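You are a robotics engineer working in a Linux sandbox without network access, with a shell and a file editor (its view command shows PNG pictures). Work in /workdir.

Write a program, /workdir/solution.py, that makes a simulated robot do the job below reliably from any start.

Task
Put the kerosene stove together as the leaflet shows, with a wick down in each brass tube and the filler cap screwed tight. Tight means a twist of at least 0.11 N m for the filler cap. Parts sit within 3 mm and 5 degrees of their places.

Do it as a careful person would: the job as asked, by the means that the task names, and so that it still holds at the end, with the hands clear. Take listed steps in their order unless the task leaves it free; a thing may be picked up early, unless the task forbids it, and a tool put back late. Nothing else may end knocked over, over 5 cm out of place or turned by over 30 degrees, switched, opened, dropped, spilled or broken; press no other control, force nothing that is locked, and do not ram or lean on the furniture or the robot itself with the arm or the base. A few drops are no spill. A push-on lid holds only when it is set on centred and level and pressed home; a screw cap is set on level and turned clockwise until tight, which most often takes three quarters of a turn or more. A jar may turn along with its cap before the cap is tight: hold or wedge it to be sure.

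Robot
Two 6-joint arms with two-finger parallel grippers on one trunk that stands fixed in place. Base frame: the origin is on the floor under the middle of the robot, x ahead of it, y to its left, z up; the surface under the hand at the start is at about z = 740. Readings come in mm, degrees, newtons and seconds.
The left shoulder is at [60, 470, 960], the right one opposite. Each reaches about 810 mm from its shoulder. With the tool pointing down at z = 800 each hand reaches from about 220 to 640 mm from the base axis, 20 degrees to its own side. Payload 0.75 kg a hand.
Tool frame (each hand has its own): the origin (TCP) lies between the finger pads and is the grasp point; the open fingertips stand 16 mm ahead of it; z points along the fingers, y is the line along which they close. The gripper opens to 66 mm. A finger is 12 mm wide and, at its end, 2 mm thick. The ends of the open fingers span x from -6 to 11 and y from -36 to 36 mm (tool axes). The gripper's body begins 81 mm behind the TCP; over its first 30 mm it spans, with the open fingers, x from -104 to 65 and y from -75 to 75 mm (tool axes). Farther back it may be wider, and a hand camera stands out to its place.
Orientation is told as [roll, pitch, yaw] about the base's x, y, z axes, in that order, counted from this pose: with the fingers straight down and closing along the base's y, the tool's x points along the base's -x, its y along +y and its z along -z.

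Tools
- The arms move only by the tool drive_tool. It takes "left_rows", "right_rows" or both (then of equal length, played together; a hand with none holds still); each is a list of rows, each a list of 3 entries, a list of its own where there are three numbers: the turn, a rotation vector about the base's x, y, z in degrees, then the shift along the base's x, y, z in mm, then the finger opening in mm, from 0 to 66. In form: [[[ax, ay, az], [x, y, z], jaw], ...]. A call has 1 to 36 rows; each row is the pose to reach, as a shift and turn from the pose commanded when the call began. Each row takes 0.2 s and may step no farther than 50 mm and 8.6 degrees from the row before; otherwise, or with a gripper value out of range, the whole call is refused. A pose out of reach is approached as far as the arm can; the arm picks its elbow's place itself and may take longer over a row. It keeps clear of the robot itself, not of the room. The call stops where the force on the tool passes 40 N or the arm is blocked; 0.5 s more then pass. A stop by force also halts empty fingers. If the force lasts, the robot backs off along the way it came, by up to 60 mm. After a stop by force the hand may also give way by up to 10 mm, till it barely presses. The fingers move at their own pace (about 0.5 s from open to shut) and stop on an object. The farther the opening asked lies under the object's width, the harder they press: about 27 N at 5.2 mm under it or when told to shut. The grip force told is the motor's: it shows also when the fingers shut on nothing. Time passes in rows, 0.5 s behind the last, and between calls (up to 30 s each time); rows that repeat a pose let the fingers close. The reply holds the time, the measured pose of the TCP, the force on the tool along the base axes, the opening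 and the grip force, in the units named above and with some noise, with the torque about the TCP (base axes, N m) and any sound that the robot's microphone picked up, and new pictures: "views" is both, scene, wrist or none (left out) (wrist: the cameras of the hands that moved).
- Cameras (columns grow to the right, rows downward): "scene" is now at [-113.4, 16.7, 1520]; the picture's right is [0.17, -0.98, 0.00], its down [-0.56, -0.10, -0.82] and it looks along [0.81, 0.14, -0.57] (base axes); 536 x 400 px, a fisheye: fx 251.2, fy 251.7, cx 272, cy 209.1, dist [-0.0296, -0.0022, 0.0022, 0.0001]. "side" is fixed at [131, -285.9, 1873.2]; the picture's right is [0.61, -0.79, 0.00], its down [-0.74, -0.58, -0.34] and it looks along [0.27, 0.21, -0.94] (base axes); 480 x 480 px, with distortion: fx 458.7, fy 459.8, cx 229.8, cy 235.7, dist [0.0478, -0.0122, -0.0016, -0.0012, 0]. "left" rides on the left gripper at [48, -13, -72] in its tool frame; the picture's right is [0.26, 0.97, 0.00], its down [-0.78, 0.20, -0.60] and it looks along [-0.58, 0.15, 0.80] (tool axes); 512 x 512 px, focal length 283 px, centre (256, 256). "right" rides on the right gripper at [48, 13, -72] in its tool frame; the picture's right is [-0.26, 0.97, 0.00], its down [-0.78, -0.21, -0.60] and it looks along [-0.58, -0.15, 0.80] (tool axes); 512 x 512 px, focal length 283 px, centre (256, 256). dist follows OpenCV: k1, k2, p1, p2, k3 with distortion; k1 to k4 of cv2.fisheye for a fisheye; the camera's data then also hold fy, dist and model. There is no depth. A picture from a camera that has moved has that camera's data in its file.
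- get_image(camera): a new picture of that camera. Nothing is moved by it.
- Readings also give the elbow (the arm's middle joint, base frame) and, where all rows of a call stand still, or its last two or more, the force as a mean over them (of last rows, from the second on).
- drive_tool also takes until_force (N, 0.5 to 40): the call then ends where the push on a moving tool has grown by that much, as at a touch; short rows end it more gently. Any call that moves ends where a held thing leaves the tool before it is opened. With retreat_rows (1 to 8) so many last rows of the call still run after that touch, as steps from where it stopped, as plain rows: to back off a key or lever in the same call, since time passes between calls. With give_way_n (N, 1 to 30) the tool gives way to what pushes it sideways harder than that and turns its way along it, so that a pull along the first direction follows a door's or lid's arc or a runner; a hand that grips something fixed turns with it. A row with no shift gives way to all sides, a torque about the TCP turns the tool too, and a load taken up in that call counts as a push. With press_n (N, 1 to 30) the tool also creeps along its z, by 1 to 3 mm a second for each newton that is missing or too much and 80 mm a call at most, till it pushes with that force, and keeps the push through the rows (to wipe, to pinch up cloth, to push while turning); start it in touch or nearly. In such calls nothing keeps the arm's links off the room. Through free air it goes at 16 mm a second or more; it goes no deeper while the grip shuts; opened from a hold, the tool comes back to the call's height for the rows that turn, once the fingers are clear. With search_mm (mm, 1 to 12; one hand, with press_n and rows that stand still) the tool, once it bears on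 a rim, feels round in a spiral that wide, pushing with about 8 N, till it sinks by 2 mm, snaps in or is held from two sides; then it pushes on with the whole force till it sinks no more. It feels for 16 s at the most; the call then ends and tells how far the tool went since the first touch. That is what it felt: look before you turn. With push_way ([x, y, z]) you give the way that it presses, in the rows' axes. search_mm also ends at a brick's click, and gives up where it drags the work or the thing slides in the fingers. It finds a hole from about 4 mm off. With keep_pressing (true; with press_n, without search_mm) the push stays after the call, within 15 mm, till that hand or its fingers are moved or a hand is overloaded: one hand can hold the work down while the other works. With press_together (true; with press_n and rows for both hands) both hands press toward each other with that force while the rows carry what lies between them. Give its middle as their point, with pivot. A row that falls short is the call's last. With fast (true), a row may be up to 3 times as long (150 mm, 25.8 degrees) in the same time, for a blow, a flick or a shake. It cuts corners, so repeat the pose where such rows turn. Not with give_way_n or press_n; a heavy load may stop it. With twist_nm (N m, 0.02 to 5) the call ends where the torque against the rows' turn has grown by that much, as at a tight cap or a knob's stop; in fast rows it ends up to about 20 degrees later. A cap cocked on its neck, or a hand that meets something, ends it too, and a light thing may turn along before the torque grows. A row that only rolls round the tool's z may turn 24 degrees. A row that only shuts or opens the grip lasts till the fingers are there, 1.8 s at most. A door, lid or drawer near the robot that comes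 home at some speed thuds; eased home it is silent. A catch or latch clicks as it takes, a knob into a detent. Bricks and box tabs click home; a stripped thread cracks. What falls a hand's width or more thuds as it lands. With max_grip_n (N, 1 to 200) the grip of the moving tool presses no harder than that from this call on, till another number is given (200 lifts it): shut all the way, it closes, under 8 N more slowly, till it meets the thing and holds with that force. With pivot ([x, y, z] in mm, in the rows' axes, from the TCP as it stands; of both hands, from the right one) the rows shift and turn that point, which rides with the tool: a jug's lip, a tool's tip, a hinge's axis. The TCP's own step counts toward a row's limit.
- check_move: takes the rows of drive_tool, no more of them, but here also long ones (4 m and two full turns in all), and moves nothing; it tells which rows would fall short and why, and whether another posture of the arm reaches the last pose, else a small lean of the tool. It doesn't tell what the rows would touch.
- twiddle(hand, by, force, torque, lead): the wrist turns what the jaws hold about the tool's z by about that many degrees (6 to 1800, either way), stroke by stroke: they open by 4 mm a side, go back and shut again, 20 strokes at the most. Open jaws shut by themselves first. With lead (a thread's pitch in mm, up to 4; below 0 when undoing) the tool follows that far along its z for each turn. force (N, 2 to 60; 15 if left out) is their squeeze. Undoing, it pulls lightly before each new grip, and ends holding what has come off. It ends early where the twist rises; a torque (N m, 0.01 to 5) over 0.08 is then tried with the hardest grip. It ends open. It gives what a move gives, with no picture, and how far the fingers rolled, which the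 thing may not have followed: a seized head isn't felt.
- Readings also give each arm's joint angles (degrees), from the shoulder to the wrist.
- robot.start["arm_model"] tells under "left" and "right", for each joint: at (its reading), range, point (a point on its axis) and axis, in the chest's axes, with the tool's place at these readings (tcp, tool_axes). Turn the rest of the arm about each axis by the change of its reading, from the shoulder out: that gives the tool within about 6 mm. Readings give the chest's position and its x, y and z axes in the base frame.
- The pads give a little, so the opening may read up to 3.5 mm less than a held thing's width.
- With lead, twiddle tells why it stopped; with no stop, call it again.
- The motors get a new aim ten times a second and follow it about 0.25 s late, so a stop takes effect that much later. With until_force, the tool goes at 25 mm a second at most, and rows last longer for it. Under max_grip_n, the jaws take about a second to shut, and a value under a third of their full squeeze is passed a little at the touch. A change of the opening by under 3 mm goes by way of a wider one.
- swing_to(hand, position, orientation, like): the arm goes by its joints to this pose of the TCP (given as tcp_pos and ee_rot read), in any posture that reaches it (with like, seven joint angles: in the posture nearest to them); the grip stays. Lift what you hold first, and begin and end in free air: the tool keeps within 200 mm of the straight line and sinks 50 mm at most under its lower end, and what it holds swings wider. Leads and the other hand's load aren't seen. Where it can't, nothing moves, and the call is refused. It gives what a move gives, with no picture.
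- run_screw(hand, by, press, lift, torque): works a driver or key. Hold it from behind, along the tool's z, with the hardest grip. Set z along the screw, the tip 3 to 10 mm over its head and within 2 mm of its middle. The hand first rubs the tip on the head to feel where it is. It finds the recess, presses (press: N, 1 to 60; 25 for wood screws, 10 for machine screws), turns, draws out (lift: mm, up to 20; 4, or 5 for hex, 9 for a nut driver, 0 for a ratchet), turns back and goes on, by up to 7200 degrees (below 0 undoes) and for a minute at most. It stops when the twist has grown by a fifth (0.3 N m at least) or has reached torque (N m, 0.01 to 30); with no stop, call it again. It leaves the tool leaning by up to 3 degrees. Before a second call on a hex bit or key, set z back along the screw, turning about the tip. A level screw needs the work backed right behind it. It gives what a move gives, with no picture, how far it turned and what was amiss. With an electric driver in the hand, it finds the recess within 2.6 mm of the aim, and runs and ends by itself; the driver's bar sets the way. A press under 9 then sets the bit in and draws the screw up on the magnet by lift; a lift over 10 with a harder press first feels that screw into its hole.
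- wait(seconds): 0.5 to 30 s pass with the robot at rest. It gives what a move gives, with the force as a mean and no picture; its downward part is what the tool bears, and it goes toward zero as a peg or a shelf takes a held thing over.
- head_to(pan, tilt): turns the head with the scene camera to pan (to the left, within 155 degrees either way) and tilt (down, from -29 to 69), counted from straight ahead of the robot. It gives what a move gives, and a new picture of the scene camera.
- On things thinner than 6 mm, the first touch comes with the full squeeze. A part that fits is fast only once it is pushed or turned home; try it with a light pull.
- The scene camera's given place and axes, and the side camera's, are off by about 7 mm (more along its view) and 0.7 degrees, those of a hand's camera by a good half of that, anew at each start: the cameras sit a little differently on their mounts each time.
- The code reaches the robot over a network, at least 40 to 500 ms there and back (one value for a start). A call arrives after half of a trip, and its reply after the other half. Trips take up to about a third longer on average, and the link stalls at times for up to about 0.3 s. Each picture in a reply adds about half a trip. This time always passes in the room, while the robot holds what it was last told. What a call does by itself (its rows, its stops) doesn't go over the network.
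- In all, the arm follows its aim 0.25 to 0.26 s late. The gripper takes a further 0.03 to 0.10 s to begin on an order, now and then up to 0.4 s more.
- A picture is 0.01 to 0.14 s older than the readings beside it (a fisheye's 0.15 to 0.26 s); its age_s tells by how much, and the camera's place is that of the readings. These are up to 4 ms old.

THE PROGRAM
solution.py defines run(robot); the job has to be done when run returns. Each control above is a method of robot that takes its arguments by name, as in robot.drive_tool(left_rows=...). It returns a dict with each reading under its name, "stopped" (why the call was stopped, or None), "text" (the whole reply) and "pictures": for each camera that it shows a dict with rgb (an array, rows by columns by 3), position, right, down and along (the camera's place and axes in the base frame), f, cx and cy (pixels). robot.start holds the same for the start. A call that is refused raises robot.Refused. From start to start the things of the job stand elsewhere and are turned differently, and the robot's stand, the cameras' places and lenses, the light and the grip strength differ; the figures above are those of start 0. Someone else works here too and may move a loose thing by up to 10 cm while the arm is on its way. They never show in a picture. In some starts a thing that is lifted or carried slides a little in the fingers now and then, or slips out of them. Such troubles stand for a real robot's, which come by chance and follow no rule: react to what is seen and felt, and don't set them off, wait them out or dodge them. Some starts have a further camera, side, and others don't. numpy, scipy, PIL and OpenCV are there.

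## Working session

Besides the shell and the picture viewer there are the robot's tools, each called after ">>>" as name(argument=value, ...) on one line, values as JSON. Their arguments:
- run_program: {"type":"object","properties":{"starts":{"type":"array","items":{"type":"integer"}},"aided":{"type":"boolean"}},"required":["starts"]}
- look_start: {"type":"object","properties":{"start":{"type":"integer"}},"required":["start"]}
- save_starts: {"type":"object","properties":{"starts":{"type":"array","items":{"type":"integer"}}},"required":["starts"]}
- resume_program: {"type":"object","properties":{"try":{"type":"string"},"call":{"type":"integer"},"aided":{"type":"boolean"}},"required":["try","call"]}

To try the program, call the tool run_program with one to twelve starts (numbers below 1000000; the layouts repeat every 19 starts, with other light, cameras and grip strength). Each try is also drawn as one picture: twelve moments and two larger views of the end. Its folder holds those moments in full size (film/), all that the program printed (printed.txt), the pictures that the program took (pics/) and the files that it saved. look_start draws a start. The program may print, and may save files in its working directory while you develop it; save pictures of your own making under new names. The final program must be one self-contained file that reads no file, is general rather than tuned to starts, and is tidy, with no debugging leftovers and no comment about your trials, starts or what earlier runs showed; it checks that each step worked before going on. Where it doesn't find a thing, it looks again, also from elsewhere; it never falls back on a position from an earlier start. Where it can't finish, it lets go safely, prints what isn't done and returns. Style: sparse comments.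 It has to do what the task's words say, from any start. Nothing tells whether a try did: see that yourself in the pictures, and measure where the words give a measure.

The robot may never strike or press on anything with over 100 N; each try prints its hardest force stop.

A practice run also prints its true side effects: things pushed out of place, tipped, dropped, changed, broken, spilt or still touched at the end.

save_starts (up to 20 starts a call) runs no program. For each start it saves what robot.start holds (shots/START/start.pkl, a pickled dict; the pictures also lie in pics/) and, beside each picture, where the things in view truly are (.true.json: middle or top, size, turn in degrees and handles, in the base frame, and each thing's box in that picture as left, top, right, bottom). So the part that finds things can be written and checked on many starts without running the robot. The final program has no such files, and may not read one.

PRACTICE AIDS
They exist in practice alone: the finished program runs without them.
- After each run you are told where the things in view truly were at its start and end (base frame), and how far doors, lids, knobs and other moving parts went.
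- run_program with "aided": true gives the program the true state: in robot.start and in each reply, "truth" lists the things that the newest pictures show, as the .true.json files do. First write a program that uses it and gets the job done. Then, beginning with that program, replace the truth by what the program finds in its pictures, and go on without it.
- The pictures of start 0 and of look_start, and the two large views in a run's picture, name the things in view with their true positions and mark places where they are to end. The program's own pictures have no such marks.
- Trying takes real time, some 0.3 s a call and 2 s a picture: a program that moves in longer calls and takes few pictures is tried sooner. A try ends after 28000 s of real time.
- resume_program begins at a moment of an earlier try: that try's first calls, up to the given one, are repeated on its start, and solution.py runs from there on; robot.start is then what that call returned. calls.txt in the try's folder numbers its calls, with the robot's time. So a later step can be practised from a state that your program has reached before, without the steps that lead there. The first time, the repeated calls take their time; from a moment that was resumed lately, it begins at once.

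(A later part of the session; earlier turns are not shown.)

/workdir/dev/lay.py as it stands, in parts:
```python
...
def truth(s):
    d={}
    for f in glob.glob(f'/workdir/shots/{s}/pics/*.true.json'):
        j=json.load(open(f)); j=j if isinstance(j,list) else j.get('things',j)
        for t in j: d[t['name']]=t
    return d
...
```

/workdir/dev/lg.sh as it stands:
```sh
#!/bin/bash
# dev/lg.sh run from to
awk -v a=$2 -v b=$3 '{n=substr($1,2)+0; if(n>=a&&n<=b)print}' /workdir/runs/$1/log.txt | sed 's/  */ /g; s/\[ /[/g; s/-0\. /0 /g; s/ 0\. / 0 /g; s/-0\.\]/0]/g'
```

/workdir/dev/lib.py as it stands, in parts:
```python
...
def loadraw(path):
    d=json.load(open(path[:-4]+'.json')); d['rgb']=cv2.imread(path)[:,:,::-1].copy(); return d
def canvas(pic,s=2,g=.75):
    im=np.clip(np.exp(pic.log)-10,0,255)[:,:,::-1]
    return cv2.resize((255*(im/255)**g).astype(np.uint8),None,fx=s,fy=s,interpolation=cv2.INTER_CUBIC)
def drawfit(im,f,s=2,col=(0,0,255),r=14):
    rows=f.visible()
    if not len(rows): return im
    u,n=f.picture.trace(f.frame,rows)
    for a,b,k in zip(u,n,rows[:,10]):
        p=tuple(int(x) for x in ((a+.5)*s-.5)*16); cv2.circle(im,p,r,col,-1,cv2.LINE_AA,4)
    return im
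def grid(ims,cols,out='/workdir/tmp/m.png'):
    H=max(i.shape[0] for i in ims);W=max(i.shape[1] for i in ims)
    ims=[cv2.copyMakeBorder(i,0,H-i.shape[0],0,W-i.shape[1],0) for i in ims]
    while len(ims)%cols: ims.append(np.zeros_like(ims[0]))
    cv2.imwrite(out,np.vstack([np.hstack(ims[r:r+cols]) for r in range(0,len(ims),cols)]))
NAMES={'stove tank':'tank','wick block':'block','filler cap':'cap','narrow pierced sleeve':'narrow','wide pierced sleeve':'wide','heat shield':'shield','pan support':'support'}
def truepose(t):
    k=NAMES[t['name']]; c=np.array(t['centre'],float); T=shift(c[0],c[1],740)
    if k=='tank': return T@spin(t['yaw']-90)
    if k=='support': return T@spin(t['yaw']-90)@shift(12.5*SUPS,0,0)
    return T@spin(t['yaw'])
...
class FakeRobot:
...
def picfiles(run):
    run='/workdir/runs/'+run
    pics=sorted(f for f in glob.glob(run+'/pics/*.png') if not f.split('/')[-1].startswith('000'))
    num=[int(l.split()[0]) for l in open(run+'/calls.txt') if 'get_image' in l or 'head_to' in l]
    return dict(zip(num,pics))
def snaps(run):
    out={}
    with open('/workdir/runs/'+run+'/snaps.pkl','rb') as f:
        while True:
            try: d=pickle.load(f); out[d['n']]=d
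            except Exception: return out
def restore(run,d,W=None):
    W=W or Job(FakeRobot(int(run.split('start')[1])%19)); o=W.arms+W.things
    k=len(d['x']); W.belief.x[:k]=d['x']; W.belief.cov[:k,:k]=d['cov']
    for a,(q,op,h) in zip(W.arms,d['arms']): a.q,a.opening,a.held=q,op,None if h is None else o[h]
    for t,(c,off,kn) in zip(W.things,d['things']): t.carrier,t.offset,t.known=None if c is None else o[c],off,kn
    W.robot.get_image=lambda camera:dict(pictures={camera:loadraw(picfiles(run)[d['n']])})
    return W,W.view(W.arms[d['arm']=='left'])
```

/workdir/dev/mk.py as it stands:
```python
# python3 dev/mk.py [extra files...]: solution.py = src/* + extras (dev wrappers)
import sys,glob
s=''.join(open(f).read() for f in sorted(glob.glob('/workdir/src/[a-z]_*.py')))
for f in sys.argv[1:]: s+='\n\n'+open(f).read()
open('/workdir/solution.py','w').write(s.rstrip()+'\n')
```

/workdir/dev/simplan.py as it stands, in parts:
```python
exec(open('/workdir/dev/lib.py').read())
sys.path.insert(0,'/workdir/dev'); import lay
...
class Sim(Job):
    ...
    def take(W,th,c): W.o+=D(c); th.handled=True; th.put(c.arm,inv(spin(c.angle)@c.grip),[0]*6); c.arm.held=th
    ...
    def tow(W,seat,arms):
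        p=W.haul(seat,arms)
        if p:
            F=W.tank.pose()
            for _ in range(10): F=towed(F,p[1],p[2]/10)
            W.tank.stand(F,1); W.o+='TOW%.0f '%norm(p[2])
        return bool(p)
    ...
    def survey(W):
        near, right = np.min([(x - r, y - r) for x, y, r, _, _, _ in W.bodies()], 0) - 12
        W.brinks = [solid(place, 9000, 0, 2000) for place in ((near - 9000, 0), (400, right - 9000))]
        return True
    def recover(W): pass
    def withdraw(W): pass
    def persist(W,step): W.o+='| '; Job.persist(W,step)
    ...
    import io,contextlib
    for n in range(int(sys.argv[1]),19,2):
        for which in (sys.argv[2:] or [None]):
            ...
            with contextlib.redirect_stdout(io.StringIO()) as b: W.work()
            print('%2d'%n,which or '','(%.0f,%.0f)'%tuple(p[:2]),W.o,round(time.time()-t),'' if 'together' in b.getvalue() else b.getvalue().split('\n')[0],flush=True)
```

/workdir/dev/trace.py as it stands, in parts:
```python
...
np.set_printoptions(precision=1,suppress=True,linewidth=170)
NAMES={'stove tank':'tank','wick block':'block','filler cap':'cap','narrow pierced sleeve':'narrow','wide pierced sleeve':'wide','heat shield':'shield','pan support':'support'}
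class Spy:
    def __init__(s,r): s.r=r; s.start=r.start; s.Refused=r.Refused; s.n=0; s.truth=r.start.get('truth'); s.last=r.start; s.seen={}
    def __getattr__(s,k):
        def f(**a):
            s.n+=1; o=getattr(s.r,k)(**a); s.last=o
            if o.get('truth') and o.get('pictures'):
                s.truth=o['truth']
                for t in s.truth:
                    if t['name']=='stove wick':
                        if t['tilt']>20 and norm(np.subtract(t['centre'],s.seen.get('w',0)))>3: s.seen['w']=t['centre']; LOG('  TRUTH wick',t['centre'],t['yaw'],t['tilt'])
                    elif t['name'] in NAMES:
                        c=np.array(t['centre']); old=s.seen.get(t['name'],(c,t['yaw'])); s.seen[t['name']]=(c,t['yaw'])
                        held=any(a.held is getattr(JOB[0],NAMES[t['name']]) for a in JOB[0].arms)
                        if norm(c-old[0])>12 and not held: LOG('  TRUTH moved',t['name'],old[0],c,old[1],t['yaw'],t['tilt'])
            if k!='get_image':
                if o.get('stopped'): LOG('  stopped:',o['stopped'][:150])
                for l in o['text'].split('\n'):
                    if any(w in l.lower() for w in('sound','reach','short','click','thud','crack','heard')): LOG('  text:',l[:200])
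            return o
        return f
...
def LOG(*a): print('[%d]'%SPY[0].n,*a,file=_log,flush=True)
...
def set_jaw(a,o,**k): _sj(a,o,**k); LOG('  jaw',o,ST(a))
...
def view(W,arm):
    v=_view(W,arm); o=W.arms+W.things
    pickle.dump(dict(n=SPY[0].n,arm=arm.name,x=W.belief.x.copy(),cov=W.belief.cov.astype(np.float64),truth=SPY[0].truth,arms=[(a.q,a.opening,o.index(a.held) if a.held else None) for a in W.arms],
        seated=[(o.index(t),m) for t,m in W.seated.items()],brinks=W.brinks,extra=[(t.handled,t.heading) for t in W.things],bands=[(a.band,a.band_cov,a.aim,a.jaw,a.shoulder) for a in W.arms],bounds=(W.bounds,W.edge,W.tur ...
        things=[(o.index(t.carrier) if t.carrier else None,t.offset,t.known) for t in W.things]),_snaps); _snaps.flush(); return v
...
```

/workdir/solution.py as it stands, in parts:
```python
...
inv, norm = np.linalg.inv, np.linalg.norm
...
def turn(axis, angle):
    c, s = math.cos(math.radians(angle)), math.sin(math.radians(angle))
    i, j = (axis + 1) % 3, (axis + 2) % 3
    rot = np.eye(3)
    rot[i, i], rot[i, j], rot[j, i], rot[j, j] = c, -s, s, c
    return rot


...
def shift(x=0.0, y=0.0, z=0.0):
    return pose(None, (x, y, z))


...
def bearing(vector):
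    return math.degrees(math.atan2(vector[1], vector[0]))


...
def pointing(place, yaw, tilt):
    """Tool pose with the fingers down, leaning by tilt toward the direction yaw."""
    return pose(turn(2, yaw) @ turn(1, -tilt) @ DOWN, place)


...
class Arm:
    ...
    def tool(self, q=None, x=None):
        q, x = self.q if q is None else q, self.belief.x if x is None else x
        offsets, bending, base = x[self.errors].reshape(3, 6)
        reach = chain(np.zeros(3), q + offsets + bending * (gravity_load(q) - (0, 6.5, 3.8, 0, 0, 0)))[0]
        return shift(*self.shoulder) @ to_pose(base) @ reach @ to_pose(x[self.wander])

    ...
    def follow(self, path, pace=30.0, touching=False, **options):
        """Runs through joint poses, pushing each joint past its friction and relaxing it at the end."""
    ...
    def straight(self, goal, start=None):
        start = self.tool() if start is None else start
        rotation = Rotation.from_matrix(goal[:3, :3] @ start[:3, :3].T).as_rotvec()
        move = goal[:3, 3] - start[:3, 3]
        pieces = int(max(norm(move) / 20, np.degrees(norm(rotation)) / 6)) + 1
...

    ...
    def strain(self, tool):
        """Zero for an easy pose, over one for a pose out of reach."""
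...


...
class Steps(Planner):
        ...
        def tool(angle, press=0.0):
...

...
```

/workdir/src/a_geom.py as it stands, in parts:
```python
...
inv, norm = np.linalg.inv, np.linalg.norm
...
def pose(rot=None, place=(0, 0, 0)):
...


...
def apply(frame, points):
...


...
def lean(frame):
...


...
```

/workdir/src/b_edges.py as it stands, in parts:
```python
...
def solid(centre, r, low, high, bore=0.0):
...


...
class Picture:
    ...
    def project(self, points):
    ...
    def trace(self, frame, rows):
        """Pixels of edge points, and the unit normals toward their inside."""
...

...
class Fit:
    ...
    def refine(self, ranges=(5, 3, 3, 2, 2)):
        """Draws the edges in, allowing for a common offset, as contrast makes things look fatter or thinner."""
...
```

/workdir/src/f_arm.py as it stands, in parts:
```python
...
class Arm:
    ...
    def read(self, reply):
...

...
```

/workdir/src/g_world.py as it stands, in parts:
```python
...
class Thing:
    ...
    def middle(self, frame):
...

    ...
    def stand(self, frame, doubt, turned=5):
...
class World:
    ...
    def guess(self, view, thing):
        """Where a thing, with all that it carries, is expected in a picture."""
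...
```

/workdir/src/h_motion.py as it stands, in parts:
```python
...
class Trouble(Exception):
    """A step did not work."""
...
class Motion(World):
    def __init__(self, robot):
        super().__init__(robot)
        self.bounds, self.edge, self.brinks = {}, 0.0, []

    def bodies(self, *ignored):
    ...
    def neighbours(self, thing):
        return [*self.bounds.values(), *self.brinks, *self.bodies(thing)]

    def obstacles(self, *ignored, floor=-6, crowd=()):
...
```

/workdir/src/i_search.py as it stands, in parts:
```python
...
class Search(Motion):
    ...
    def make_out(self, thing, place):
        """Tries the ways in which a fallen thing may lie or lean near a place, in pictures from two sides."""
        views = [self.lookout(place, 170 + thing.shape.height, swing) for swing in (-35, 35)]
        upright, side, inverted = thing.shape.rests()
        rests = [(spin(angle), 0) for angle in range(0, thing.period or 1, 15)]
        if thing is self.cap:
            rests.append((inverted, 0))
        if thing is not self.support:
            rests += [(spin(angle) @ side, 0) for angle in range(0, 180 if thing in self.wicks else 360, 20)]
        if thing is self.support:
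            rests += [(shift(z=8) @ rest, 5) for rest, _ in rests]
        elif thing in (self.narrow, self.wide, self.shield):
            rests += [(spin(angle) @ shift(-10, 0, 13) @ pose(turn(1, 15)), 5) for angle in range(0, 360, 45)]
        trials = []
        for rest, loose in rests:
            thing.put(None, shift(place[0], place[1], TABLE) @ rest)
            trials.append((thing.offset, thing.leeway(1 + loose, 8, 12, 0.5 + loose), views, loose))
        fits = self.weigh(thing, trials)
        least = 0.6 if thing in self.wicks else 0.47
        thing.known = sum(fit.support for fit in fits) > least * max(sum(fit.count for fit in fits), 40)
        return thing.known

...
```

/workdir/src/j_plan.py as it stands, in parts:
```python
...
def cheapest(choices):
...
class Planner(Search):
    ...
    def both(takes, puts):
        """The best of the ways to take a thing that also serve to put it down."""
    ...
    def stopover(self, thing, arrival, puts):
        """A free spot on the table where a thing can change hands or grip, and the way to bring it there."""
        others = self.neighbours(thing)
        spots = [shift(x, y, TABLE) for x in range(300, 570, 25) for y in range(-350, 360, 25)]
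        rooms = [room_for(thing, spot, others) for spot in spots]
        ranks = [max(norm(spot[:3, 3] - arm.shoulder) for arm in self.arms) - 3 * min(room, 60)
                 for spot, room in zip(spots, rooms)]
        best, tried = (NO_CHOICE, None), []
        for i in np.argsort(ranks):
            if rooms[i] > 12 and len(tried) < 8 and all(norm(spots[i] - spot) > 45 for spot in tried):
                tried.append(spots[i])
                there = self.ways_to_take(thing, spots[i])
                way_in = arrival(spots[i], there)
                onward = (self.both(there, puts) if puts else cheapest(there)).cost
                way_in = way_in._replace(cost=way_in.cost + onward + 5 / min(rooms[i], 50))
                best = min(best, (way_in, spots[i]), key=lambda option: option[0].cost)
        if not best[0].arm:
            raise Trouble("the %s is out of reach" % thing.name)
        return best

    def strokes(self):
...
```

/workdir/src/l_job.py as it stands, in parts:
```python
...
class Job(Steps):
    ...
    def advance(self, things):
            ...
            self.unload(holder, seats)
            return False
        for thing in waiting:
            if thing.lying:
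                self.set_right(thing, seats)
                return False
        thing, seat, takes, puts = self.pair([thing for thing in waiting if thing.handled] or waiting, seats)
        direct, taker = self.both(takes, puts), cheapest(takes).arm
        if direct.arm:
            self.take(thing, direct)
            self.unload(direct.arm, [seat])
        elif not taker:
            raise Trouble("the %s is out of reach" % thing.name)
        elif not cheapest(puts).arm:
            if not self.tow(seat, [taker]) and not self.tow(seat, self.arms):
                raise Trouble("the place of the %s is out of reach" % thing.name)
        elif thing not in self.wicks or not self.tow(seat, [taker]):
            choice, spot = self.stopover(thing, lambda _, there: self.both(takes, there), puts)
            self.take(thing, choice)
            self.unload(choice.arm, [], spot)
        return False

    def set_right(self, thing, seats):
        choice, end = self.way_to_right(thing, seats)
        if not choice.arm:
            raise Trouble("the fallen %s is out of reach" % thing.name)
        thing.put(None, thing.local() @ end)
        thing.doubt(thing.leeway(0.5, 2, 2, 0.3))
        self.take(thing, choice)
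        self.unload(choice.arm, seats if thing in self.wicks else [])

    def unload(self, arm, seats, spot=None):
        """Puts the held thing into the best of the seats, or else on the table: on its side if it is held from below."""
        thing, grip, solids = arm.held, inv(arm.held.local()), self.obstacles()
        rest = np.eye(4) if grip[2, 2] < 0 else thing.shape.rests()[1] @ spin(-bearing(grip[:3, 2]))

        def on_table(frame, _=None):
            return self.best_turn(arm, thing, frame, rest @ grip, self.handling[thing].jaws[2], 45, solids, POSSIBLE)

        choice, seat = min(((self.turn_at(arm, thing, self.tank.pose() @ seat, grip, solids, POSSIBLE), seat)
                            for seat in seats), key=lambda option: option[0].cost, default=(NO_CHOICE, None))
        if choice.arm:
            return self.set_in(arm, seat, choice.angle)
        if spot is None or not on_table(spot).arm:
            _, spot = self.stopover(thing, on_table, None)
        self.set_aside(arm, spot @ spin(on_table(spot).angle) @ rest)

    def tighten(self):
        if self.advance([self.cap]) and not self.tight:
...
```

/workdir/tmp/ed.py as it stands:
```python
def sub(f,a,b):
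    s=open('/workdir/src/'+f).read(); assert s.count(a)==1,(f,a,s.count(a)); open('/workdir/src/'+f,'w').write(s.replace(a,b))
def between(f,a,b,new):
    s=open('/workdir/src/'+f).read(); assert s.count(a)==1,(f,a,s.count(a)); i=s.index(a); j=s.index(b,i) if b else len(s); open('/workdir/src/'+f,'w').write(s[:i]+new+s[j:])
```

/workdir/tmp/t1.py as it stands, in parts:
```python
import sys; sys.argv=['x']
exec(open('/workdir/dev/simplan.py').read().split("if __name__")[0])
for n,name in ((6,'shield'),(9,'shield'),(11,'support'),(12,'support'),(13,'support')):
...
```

```bash
cd /workdir; cat > tmp/t2.py <<'E'
exec(open('/workdir/dev/lib.py').read())
sys.path.insert(0,'/workdir/dev'); import lay
ims=[]
for n in range(19):
    d=loadraw(f'/workdir/shots/{n}/pics/000_scene.png'); p=Picture(d)
    xs=np.arange(900,50,-4.); ys=np.arange(800,-800,-4.)
    P=np.stack([*np.meshgrid(xs,ys,indexing='ij'),np.full((len(xs),len(ys)),740.)],-1)
    u=p.project(apply(inv(p.camera),P)).astype(np.float32)
    im=cv2.remap(d['rgb'][:,:,::-1].copy(),u,None,cv2.INTER_CUBIC)
    W=Job(FakeRobot(n)); tr={NAMES[k]:truepose(t) for k,t in lay.truth(n).items() if k in NAMES}
    for k,T in tr.items(): getattr(W,k).stand(T,1)
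    near,right=np.min([(x-r,y-r) for x,y,r,_,_,_ in W.bodies()],0)
    for k,c in ((0,(0,0,255)),(50,(0,255,0))):
        for a in range(0,400,8): im[int((900-near+k)/4),a:a+2]=c
        for a in range(0,210,8): im[a:a+2,int((800-right+k)/4)]=c
    cv2.putText(im,'%d %.0f %.0f'%(n,near,right),(5,15),0,.5,(0,255,255),1); ims.append(im)
grid(ims,4)
E
python3 tmp/t2.py
```

```text
(no output)
```

View /workdir/tmp/m.png

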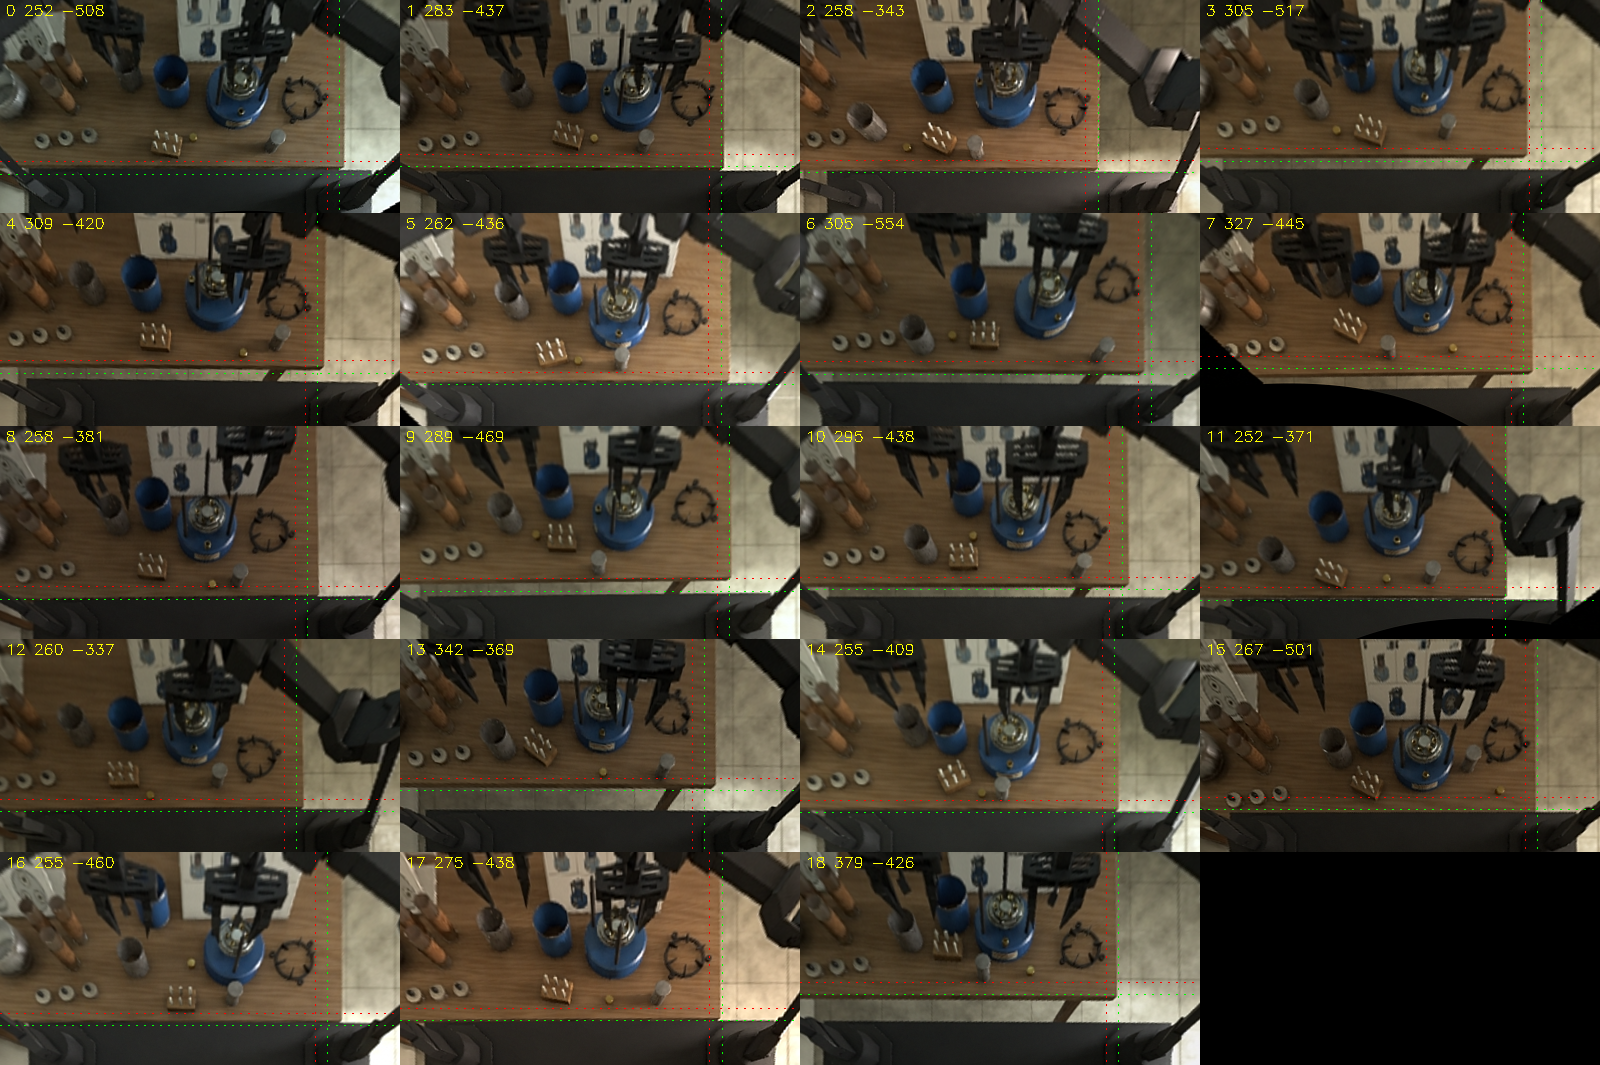

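```bash
cd /workdir; python3 - <<'E'
exec(open('/workdir/tmp/ed.py').read())
sub('h_motion.py',"self.bounds, self.edge, self.brinks = {}, 0.0, []","self.bounds, self.edge, self.corner = {}, 0.0, None")
sub('h_motion.py',"""        return [*self.bounds.values(), *self.brinks, *self.bodies(thing)]
""","""        \"\"\"What a thing on the table keeps clear of; a loose part's middle stays where the table is sure to be.\"\"\"
        near, right = self.corner - (25 if thing is self.tank else max(body[2] for body in thing.shape.body))
        brinks = [solid(place, 9000, 0, 2000) for place in ((near - 9000, 0), (400, right - 9000))]
        return [*self.bounds.values(), *brinks, *self.bodies(thing)]
""")
between('i_search.py',"        near, right = np.min(","        return True\n\n","""        self.corner = np.min([(x - r, y - r) for x, y, r, _, _, _ in self.bodies()], 0)
""")
sub('j_plan.py',"""        if not best[0].arm:
            raise Trouble("the %s is out of reach" % thing.name)
        return best
""","        return best\n")
sub('j_plan.py',"for x in range(300, 570, 25) for y in range(-350, 360, 25)]","for x in range(280, 570, 15) for y in range(-360, 361, 15)]")
between('l_job.py',"        if direct.arm:","    def set_right","""        if direct.arm:
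            self.take(thing, direct)
            self.unload(direct.arm, [seat])
        elif not taker:
            raise Trouble("the %s is out of reach" % thing.name)
        elif not (thing in self.wicks and self.tow(seat, [taker]) or self.relay(thing, takes, puts)
                  or self.tow(seat, [taker]) or not cheapest(puts).arm and self.tow(seat, self.arms)):
            raise Trouble("the place of the %s is out of reach" % thing.name)
        return False

    def relay(self, thing, takes, puts):
        \"\"\"Stands a thing where a hand that reaches its seat can take it over, if there is such a spot.\"\"\"
        if not cheapest(puts).arm:
            return False
        choice, spot = self.stopover(thing, lambda _, there: self.both(takes, there), puts)
        if choice.arm:
            self.take(thing, choice)
            self.unload(choice.arm, [], spot)
        return bool(choice.arm)

""")
sub('l_job.py',"""            _, spot = self.stopover(thing, on_table, None)
""","""            _, spot = self.stopover(thing, on_table, None)
        if spot is None:
            raise Trouble("there is no room to put the %s down" % thing.name)
""")
s=open('dev/simplan.py').read()
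i=s.index("        near, right ="); j=s.index("        return True\n",i)
s=s[:i]+"        W.corner = np.min([(x - r, y - r) for x, y, r, _, _, _ in W.bodies()], 0)\n"+s[j:]
open('dev/simplan.py','w').write(s)
s=open('dev/trace.py').read().replace("brinks=W.brinks","corner=W.corner"); open('dev/trace.py','w').write(s)
E
(timeout 575 python3 dev/simplan.py 0 > tmp/sp0.txt 2>&1 &  timeout 575 python3 dev/simplan.py 1 > tmp/sp1.txt 2>&1; wait); cat tmp/sp0.txt tmp/sp1.txt | sed -E 's/\[[0-9]+ [0-9.]+ t[0-9]+\]//g'
```

```text
 0  (490,-139) | | r10 (r20/60) | r35 r35 r25 r25 r35 r15 | r15 | l0S(295,-30)>r0 | l0S(295,-45)>r0 | r0  77 
 2  (498,-13) | | l20 (l30/60) | l35 l45 l35 l35 l35 l25 | r35 | l35 | l35 | r25  43 
 4  (524,-48) | | r0S(355,-60)>l30 TOW75 (l20/50) | l35 l35 l15 l25 l25 l15 | r25 | l35 | l35 | r25  59 
 6  (516,-168) | | l0S(325,0)>r0 (r20/60) | r35 r15 r25 r15 r25 r25 | r15 | l15S(340,-90)>r0 | l0S(325,-75)>r0 | r0  79 
 8  (481,-24) | | r0 (r30/60) | r35 l25 l45 l25 l45 l35 | r25 | l35 | l35 | r25  45 
10  (525,-80) | | l30 (r30/60) | r35 r35 r25 l45 r35 r45 | r25 | l0S(340,-15)>r25 | l25S(325,-15)>r25 | r25  108 
12  (507,17) | | l10 (l20/50) | l35 l25 l35 l35 l25 l25 | l35 | l35 | l35 | r0S(310,-75)>l25  56 
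14  (451,-37) | | r10 (r30/60) | r35 l35 l25 l35 l35 l25 | r15 | l35 | l35 | r12  51 
 1  (487,-101) | | l30 (l30/40) | l45 r35 r35 l45 r25 r25 | r15 | l0S(310,0)>r0 | l0S(310,-15)>r15 | r0  73 
 3  (545,-99) | | l0S(325,0)>r0 (r20/60) | r35 r35 r25 r25 r15 r15 | r25 | l0S(340,-60)>r25 | l15S(340,-75)>r25 | r25  94 
 5  (463,-77) | | r20 (r30/60) | r35 r35 r35 l45 l45 l35 | r15 | l0S(295,15)>r0 | l0S(280,0)>r15 | r0  82 
 7  (542,-93) | | r0 (r20/60) | TOW105 l45 l45 l35 l45 l35 TOW30 l35 | r25 | l35 | l35 | r25  45 
 9  (501,-93) | | l30 (l30/40) | l45 r35 l45 r35 r45 r45 | r15 | l0S(325,0)>r15 | l0S(325,0)>r25 | r0  113 
11  (497,29) | | l10 (l30/50) | l25 l15 l35 l35 l25 l15 | l25 | l35 | l35 | r0S(310,-120)>l25  57 
13  (567,-18) | | r20 (r30/50) | l45 l45 TOW120 l35 l35 l35 l35 | r35 | l35 | l35 | TOW75 r25  54 
15  (418,-77) | | r0 (r20/60) | r35 r25 r25 l35 l25 r35 | r0 | l35 | l35 | r0  49 
```

```bash
cd /workdir; python3 - <<'E'
exec(open('/workdir/tmp/ed.py').read())
sub('j_plan.py',"for x in range(280, 570, 15)","for x in range(295, 570, 15)")
s=open('dev/simplan.py').read()
s=s.replace("for n in range(int(sys.argv[1]),19,2):","for n in map(int,sys.argv[1].split(',')):")
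s=s.replace("W.o,round","re.sub(r'\\[.*?\\]','',W.o),round")
open('dev/simplan.py','w').write(s)
E
(timeout 575 python3 dev/simplan.py 16,18 > tmp/sp0.txt 2>&1 &  timeout 575 python3 dev/simplan.py 17,5 > tmp/sp1.txt 2>&1; wait); cat tmp/sp0.txt tmp/sp1.txt; dev/lg.sh 022_start6 150 180 | head -40;  dev/lg.sh 023_start32 505 530 | head -30
```

```text
16  (478,-130) | | l10S(385,0)>r10 TOW60 (r0/40) | r15 r25 r15 r25 r0 r15 | r0 | l0S(295,-75)>r0 | l25S(430,30)>r15 | r0  92 
18  (576,-24) | | r20 (r30/60) | l45 TOW75 l35 l45 l45 l45 l35 | l35 | l35 | TOW75 l35 | r25  36 
17  (497,-62) | | TOW90 r10 TOW75 (r20/60) | l45 l45 r35 r35 r25 l35 | r0 | l35 | l0S(460,90)>r35 | r0  64 
 5  (463,-77) | | r20 (r30/60) | r35 r35 r35 l45 l45 l35 | r15 | l0S(295,15)>r0 | l0S(295,30)>r15 | r0  74 
[150] see tank ok 0.68/0 n208 [0. 0 0 0.2 -0.1 0 ]
[151] see tank ok 0.78/0 n125 [0. 0 0 -0.2 0.1 0.1]
[151] see filler cap ok 0.80/2 n20 [-0.6 -0.1 0 -0.3 -2.5 5.6]
[151] see filler cap ok 0.74/1 n35 [-1.7 0.3 0 -0.2 -0.7 -0.5]
[151] = gauge op 28.3 F[-1.3 -1.2 5. ] pad [0.8 5.3 11.9] tilt 2.5 lean 1.8 [416.8 -218.1 811.8] true [415.0, -223.0, 819.0] y163.0 t0 z[811.0, 827.0]
[152] jaw 40 op 40.4 grip 0 F[-0.5 0.4 1.1] T[-5. 0 0.]
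[154] TRUTH moved filler cap [415. -223. 819.] [388. -249. 748.] 163.0 88.0 180
[154] see tank ok 0.61/0 n336 [0. 0 0 0.1 0 0 ]
[154] see filler cap ok 0.45/5 n54 [0.4 1.6 0 3.2 -0.2 -6.7]
[158] see tank ok 0.68/1 n418 [0 0 -0.1 0.8 0.3 -0.1]
[158] see filler cap NO 0.31/7 n53 [0.6 2.6 0 4. -0.5 -6.8]
[160] see tank ok 0.63/2 n377 [0 0 -0.1 0 1. 0.1]
[160] see filler cap NO 0.21/1 n54 [-0.3 -0.2 0 -1.3 1.7 -0.2]
[162] see tank ok 0.61/1 n370 [-0.1 0 0 0.5 -1.1 -0.1]
[162] see filler cap ok 0.43/7 n54 [3.2 1.1 0 2.1 -3.1 -6.8]
[162] TROUBLE in check_seat the filler cap does not sit in its place
[162] RECOVER
[163] TAKE filler cap <0.23 right t0 a190>
[165] see tank ok 0.66/1 n464 [0.1 -0.1 -0.1 0.7 0.5 0.2]
[167] see tank ok 0.62/1 n297 [0 0.1 0 -0.1 0 -0.6]
[171] see tank ok 0.55/2 n262 [0 0.1 0.1 -0.4 -0.2 -0.2]
[173] jaw 0 op 21.6 grip 32 F[-0.3 -1.4 3.6] T[15. 32. 19.]
[173] TROUBLE in take the fingers missed the filler cap
[173] RECOVER
[174] jaw 33.6 op 34.0 grip 0 F[-1.6 -2.1 0.5] T[2. -3. -2.]
[175] TAKE filler cap <0.23 right t0 a190>
[177] see tank ok 0.66/4 n462 [-0.2 -0.1 -0.4 0.9 -1. 0.2]
[179] see tank ok 0.61/4 n296 [0. 0.1 -0.2 -0.2 -0.8 -0.3]
[505] see wide sleeve ok 0.86/0 n29 [0. 0 0. -0.4 0.2 -0.3]
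[507] see wide sleeve ok 0.55/1 n72 [0.1 0 0 0 0.5 -0.3]
[510] see wide sleeve ok 0.59/0 n46 [0.1 0.1 0 0 0.2 0 ]
[514] jaw 0 op 1.4 grip 32 F[-0.8 0.2 0.1] T[-5. -3. -1.]
[515] SET_IN left [0. 0 92.] 130
[516] stopped: stopped in row 11 (left hand): the held thing left the tool; the commanded pose is now the measured one
[516] TROUBLE in set_in the left arm was stopped: stopped in row 11 (left hand): the held thing left the tool; the commanded pose is now the measured one
[516] RECOVER
[517] jaw 12.0 op 11.9 grip 0 F[0.6 -0.7 0.7] T[1. 5. 0.]
[517] FIND wide sleeve
[519] TRUTH moved wide pierced sleeve [469. 380. 778.] [513. 281. 792.] -127.0 -136.0 20
[521] see wide sleeve NO 0.24/3 n145 [-0.1 0 0 -21.8 -13.2 0 ]
[521] = recognize False [539.5 299.4 740. ] y-0 true [513.0, 281.0, 792.0] y-136.0 t20 z[737.0, 847.0]
[523] see wide sleeve NO 0.16/1 n148 [0. 0 0. -4.5 10.8 -0.1]
[523] = recognize False [733.9 48.6 740. ] y0 true [513.0, 281.0, 792.0] y-136.0 t20 z[737.0, 847.0]
[526] see wide sleeve NO 0.15/0 n156 [0 0 0. 2.2 5. 0 ]
[526] = recognize False [245.2 -324.8 740. ] y0 true [513.0, 281.0, 792.0] y-136.0 t20 z[737.0, 847.0]
```

```bash
cd /workdir; grep -h "stopped:" runs/023_*/log.txt | sed -E 's/^\[[0-9]+\] +//; s/[0-9.]+/N/g' | sort | uniq -c | sort -rn | head; cat > tmp/t3.py <<'E'
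exec(open('/workdir/dev/lib.py').read())
def test(run,calls,name,place):
    S=snaps(run); W,_=restore(run,S[calls[-1]]); pf=picfiles(run); th=getattr(W,name); th.handled=True
    for a in W.arms: a.held=None
    it=iter(calls)
    def lookout(*a,**k):
        n=next(it); W.robot.get_image=lambda camera:dict(pictures={camera:loadraw(pf[n])})
        arm=W.arms[S[n]['arm']=='left']; arm.opening=S[n]['arms'][S[n]['arm']=='left'][1]; v=W.view(arm); vs.append(v); return v
    vs=[]; W.lookout=lookout; t=time.process_time(); r=W.make_out(th,np.array(place,float))
    fs=[W.guess(v,th).refine((2,2)) for v in vs]
    print(run,name,r,th.middle(th.pose()),'lean',lean(th.pose()),[(round(f.score,2),f.count) for f in fs],'cpu',time.process_time()-t)
    out=[]
    for v,f in zip(vs,fs):
        im=drawfit(canvas(v.picture,3),f,3); u=(v.picture.project(apply(f.frame,[(0,0,th.shape.height/2)]))[0]*3).astype(int); w=250 if name!='cap' else 120
        im=cv2.copyMakeBorder(im,w,w,w,w,0); u=np.clip(u,0,1535); out.append(cv2.resize(im[u[1]:u[1]+2*w,u[0]:u[0]+2*w],(400,400)))
    return out
if __name__=='__main__':
    ims=test('022_start6',(158,160),'cap',(392,-245,748))+test('022_start6',(162,165),'cap',(380,-255,748))+test('022_start6',(158,160),'cap',(350,-180,748))
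    S=snaps('023_start32'); print([(n,S[n]['arm']) for n in S if 518<n<600])
    ims+=test('023_start32',(521,521),'wide',(525,290,778))
    grid(ims,4)
E
python3 tmp/t3.py
```

```text
     18 stopped: stopped in row N (right hand): the torque grew by the amount asked; the commanded pose is now the measured one
     12 stopped: stopped in row N (left hand): the torque grew by the amount asked; the commanded pose is now the measured one
      1 stopped: stopped in row N (left hand): the held thing left the tool; the commanded pose is now the measured one
      1 TROUBLE in set_in the left arm was stopped: stopped in row N (left hand): the held thing left the tool; the commanded pose is now the measured one
022_start6 cap True [ 389.27 -244.37  747.39] lean 179.81346899141653 [(0.48, 78), (0.51, 78)] cpu 14.381630946
022_start6 cap False [ 390.17 -245.19  747.27] lean 179.94422915092704 [(0.51, 78), (0.42, 79)] cpu 8.015715296999998
022_start6 cap False [ 350.  -180.   754.4] lean 90.0 [(0.01, 54), (0.01, 45)] cpu 10.299689712000003
[(521, 'left'), (523, 'left'), (526, 'right'), (528, 'right'), (532, 'left'), (534, 'left'), (536, 'left'), (539, 'right'), (542, 'left'), (545, 'right'), (548, 'left'), (551, 'right'), (554, 'left'), (557, 'right'), (560, 'left'), (563, 'right'), (566, 'left'), (568, 'left'), (570, 'left'), (573, 'right'), (576, 'left'), (579, 'right'), (581, 'right'), (584, 'left'), (586, 'left'), (590, 'left'), (592, 'left'), (595, 'right'), (597, 'right')]
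023_start32 wide True [510.96 282.86 790.26] lean 20.03372641945284 [(0.76, 153), (0.76, 153)] cpu 32.05534177700001
```

View /workdir/tmp/m.png

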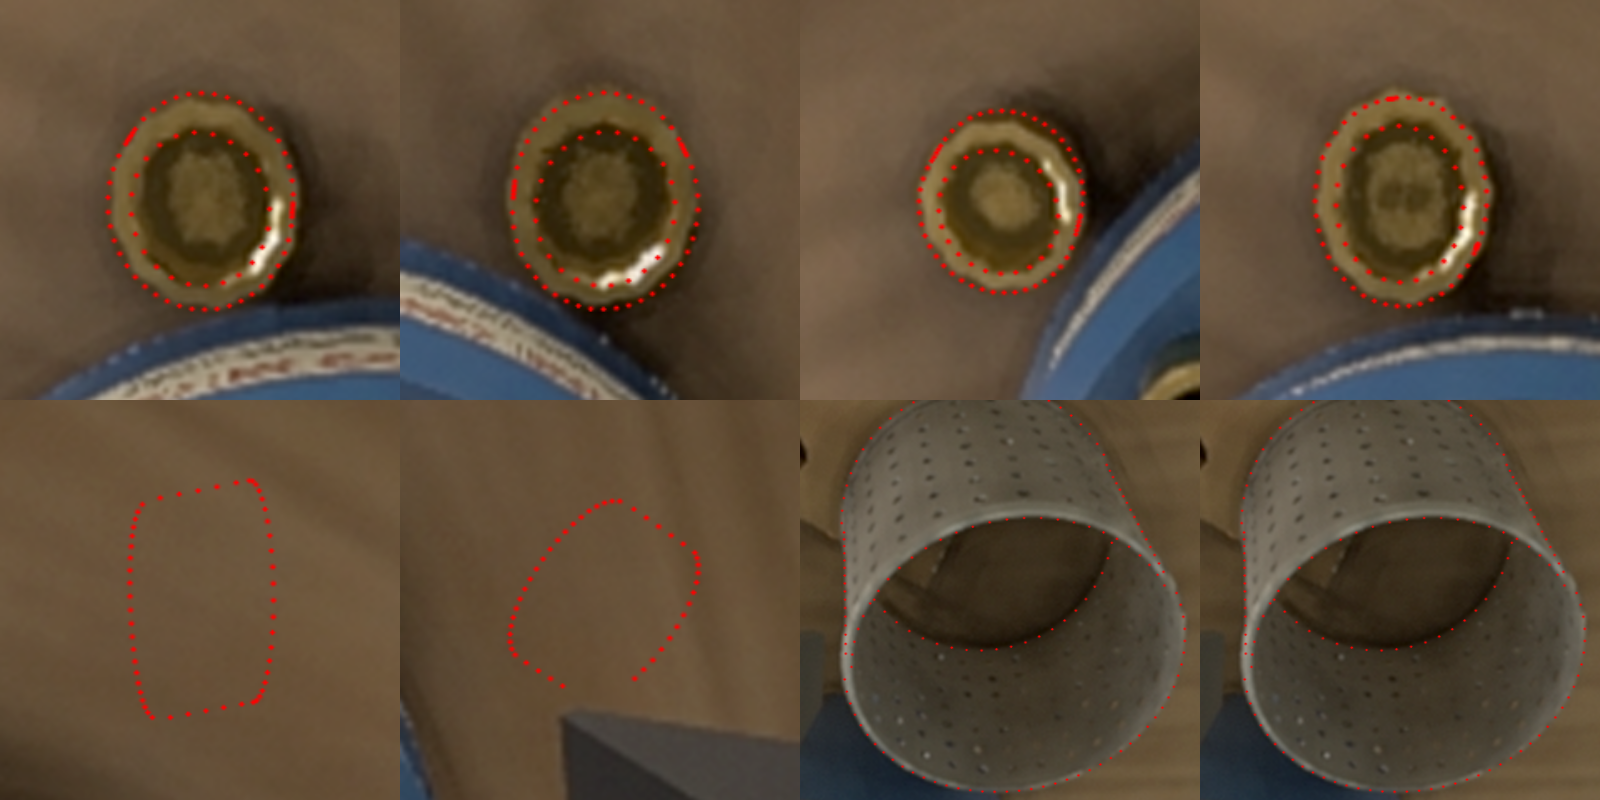

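```bash
cd /workdir; python3 - <<'E'
exec(open('/workdir/tmp/ed.py').read())
sub('i_search.py',"least = 0.6 if thing in self.wicks else 0.47","least = 0.6 if thing in self.wicks else 0.42")
import sys; sys.path.insert(0,'dev'); import lay
T=[lay.truth(n)['stove tank']['centre'][:2] for n in range(19)]
s=open('dev/trace.py').read()
if 'T0=' not in s:
    s=s.replace("class Spy:","T0=time.time()\nclass Spy:").replace("            s.n+=1; o=","            if time.time()-T0>3900: raise TimeoutError('practice limit')\n            s.n+=1; o=")
open('dev/trace.py','w').write(s)
open('dev/drop.py','w').write('''TANKS=%r
DROPS={0:('cap',90,50,(0,0)),1:('wick',50,20,(0,100)),2:('narrow',60,45,(0,0)),5:('wide',70,50,(0,0)),8:('shield',80,50,(0,0)),14:('support',80,20,(0,0)),10:('wick',50,0,(0,0))}
_take=Job.take
def take(W,th,c):
    _take(W,th,c)
    p=[t['centre'][:2] for t in SPY[0].start['truth'] if t['name']=='stove tank']
    if not p: return
    lay=int(np.argmin(norm(np.subtract(TANKS,p[0]),axis=1))); d=DROPS.get(lay)
    if d and (th in W.wicks if d[0]=='wick' else th is getattr(W,d[0])):
        del DROPS[lay]; a=c.arm; T=a.tool(); G=pointing(T[:3,3]+(*d[3],d[1]),bearing(-T[:3,0]),0); t0=180-lean(T)
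        opts=[shift(*G[:3,3]-T[:3,3])@T@pose(turn(1,s*d[2])) for s in(1,-1)]
        G=min(opts,key=lambda G:max(a.strain(G),.5)+(180-lean(G))/200)
        a.follow(a.straight(shift(z=d[1])@T)+a.straight(G,shift(z=d[1])@T),20); LOG('DROP',th.name,a.tool()[:3,3],180-lean(a.tool()))
        a.set_jaw(66); a.set_jaw(0); raise Trouble('practice drop')
Job.take=take
'''%T)
E
python3 dev/mk.py dev/trace.py dev/drop.py; python3 -c "
import ast;ast.parse(open('/workdir/solution.py').read())"; rm -rf tmp/src_024; cp -r src tmp/src_024
```

```text
(no output)
```

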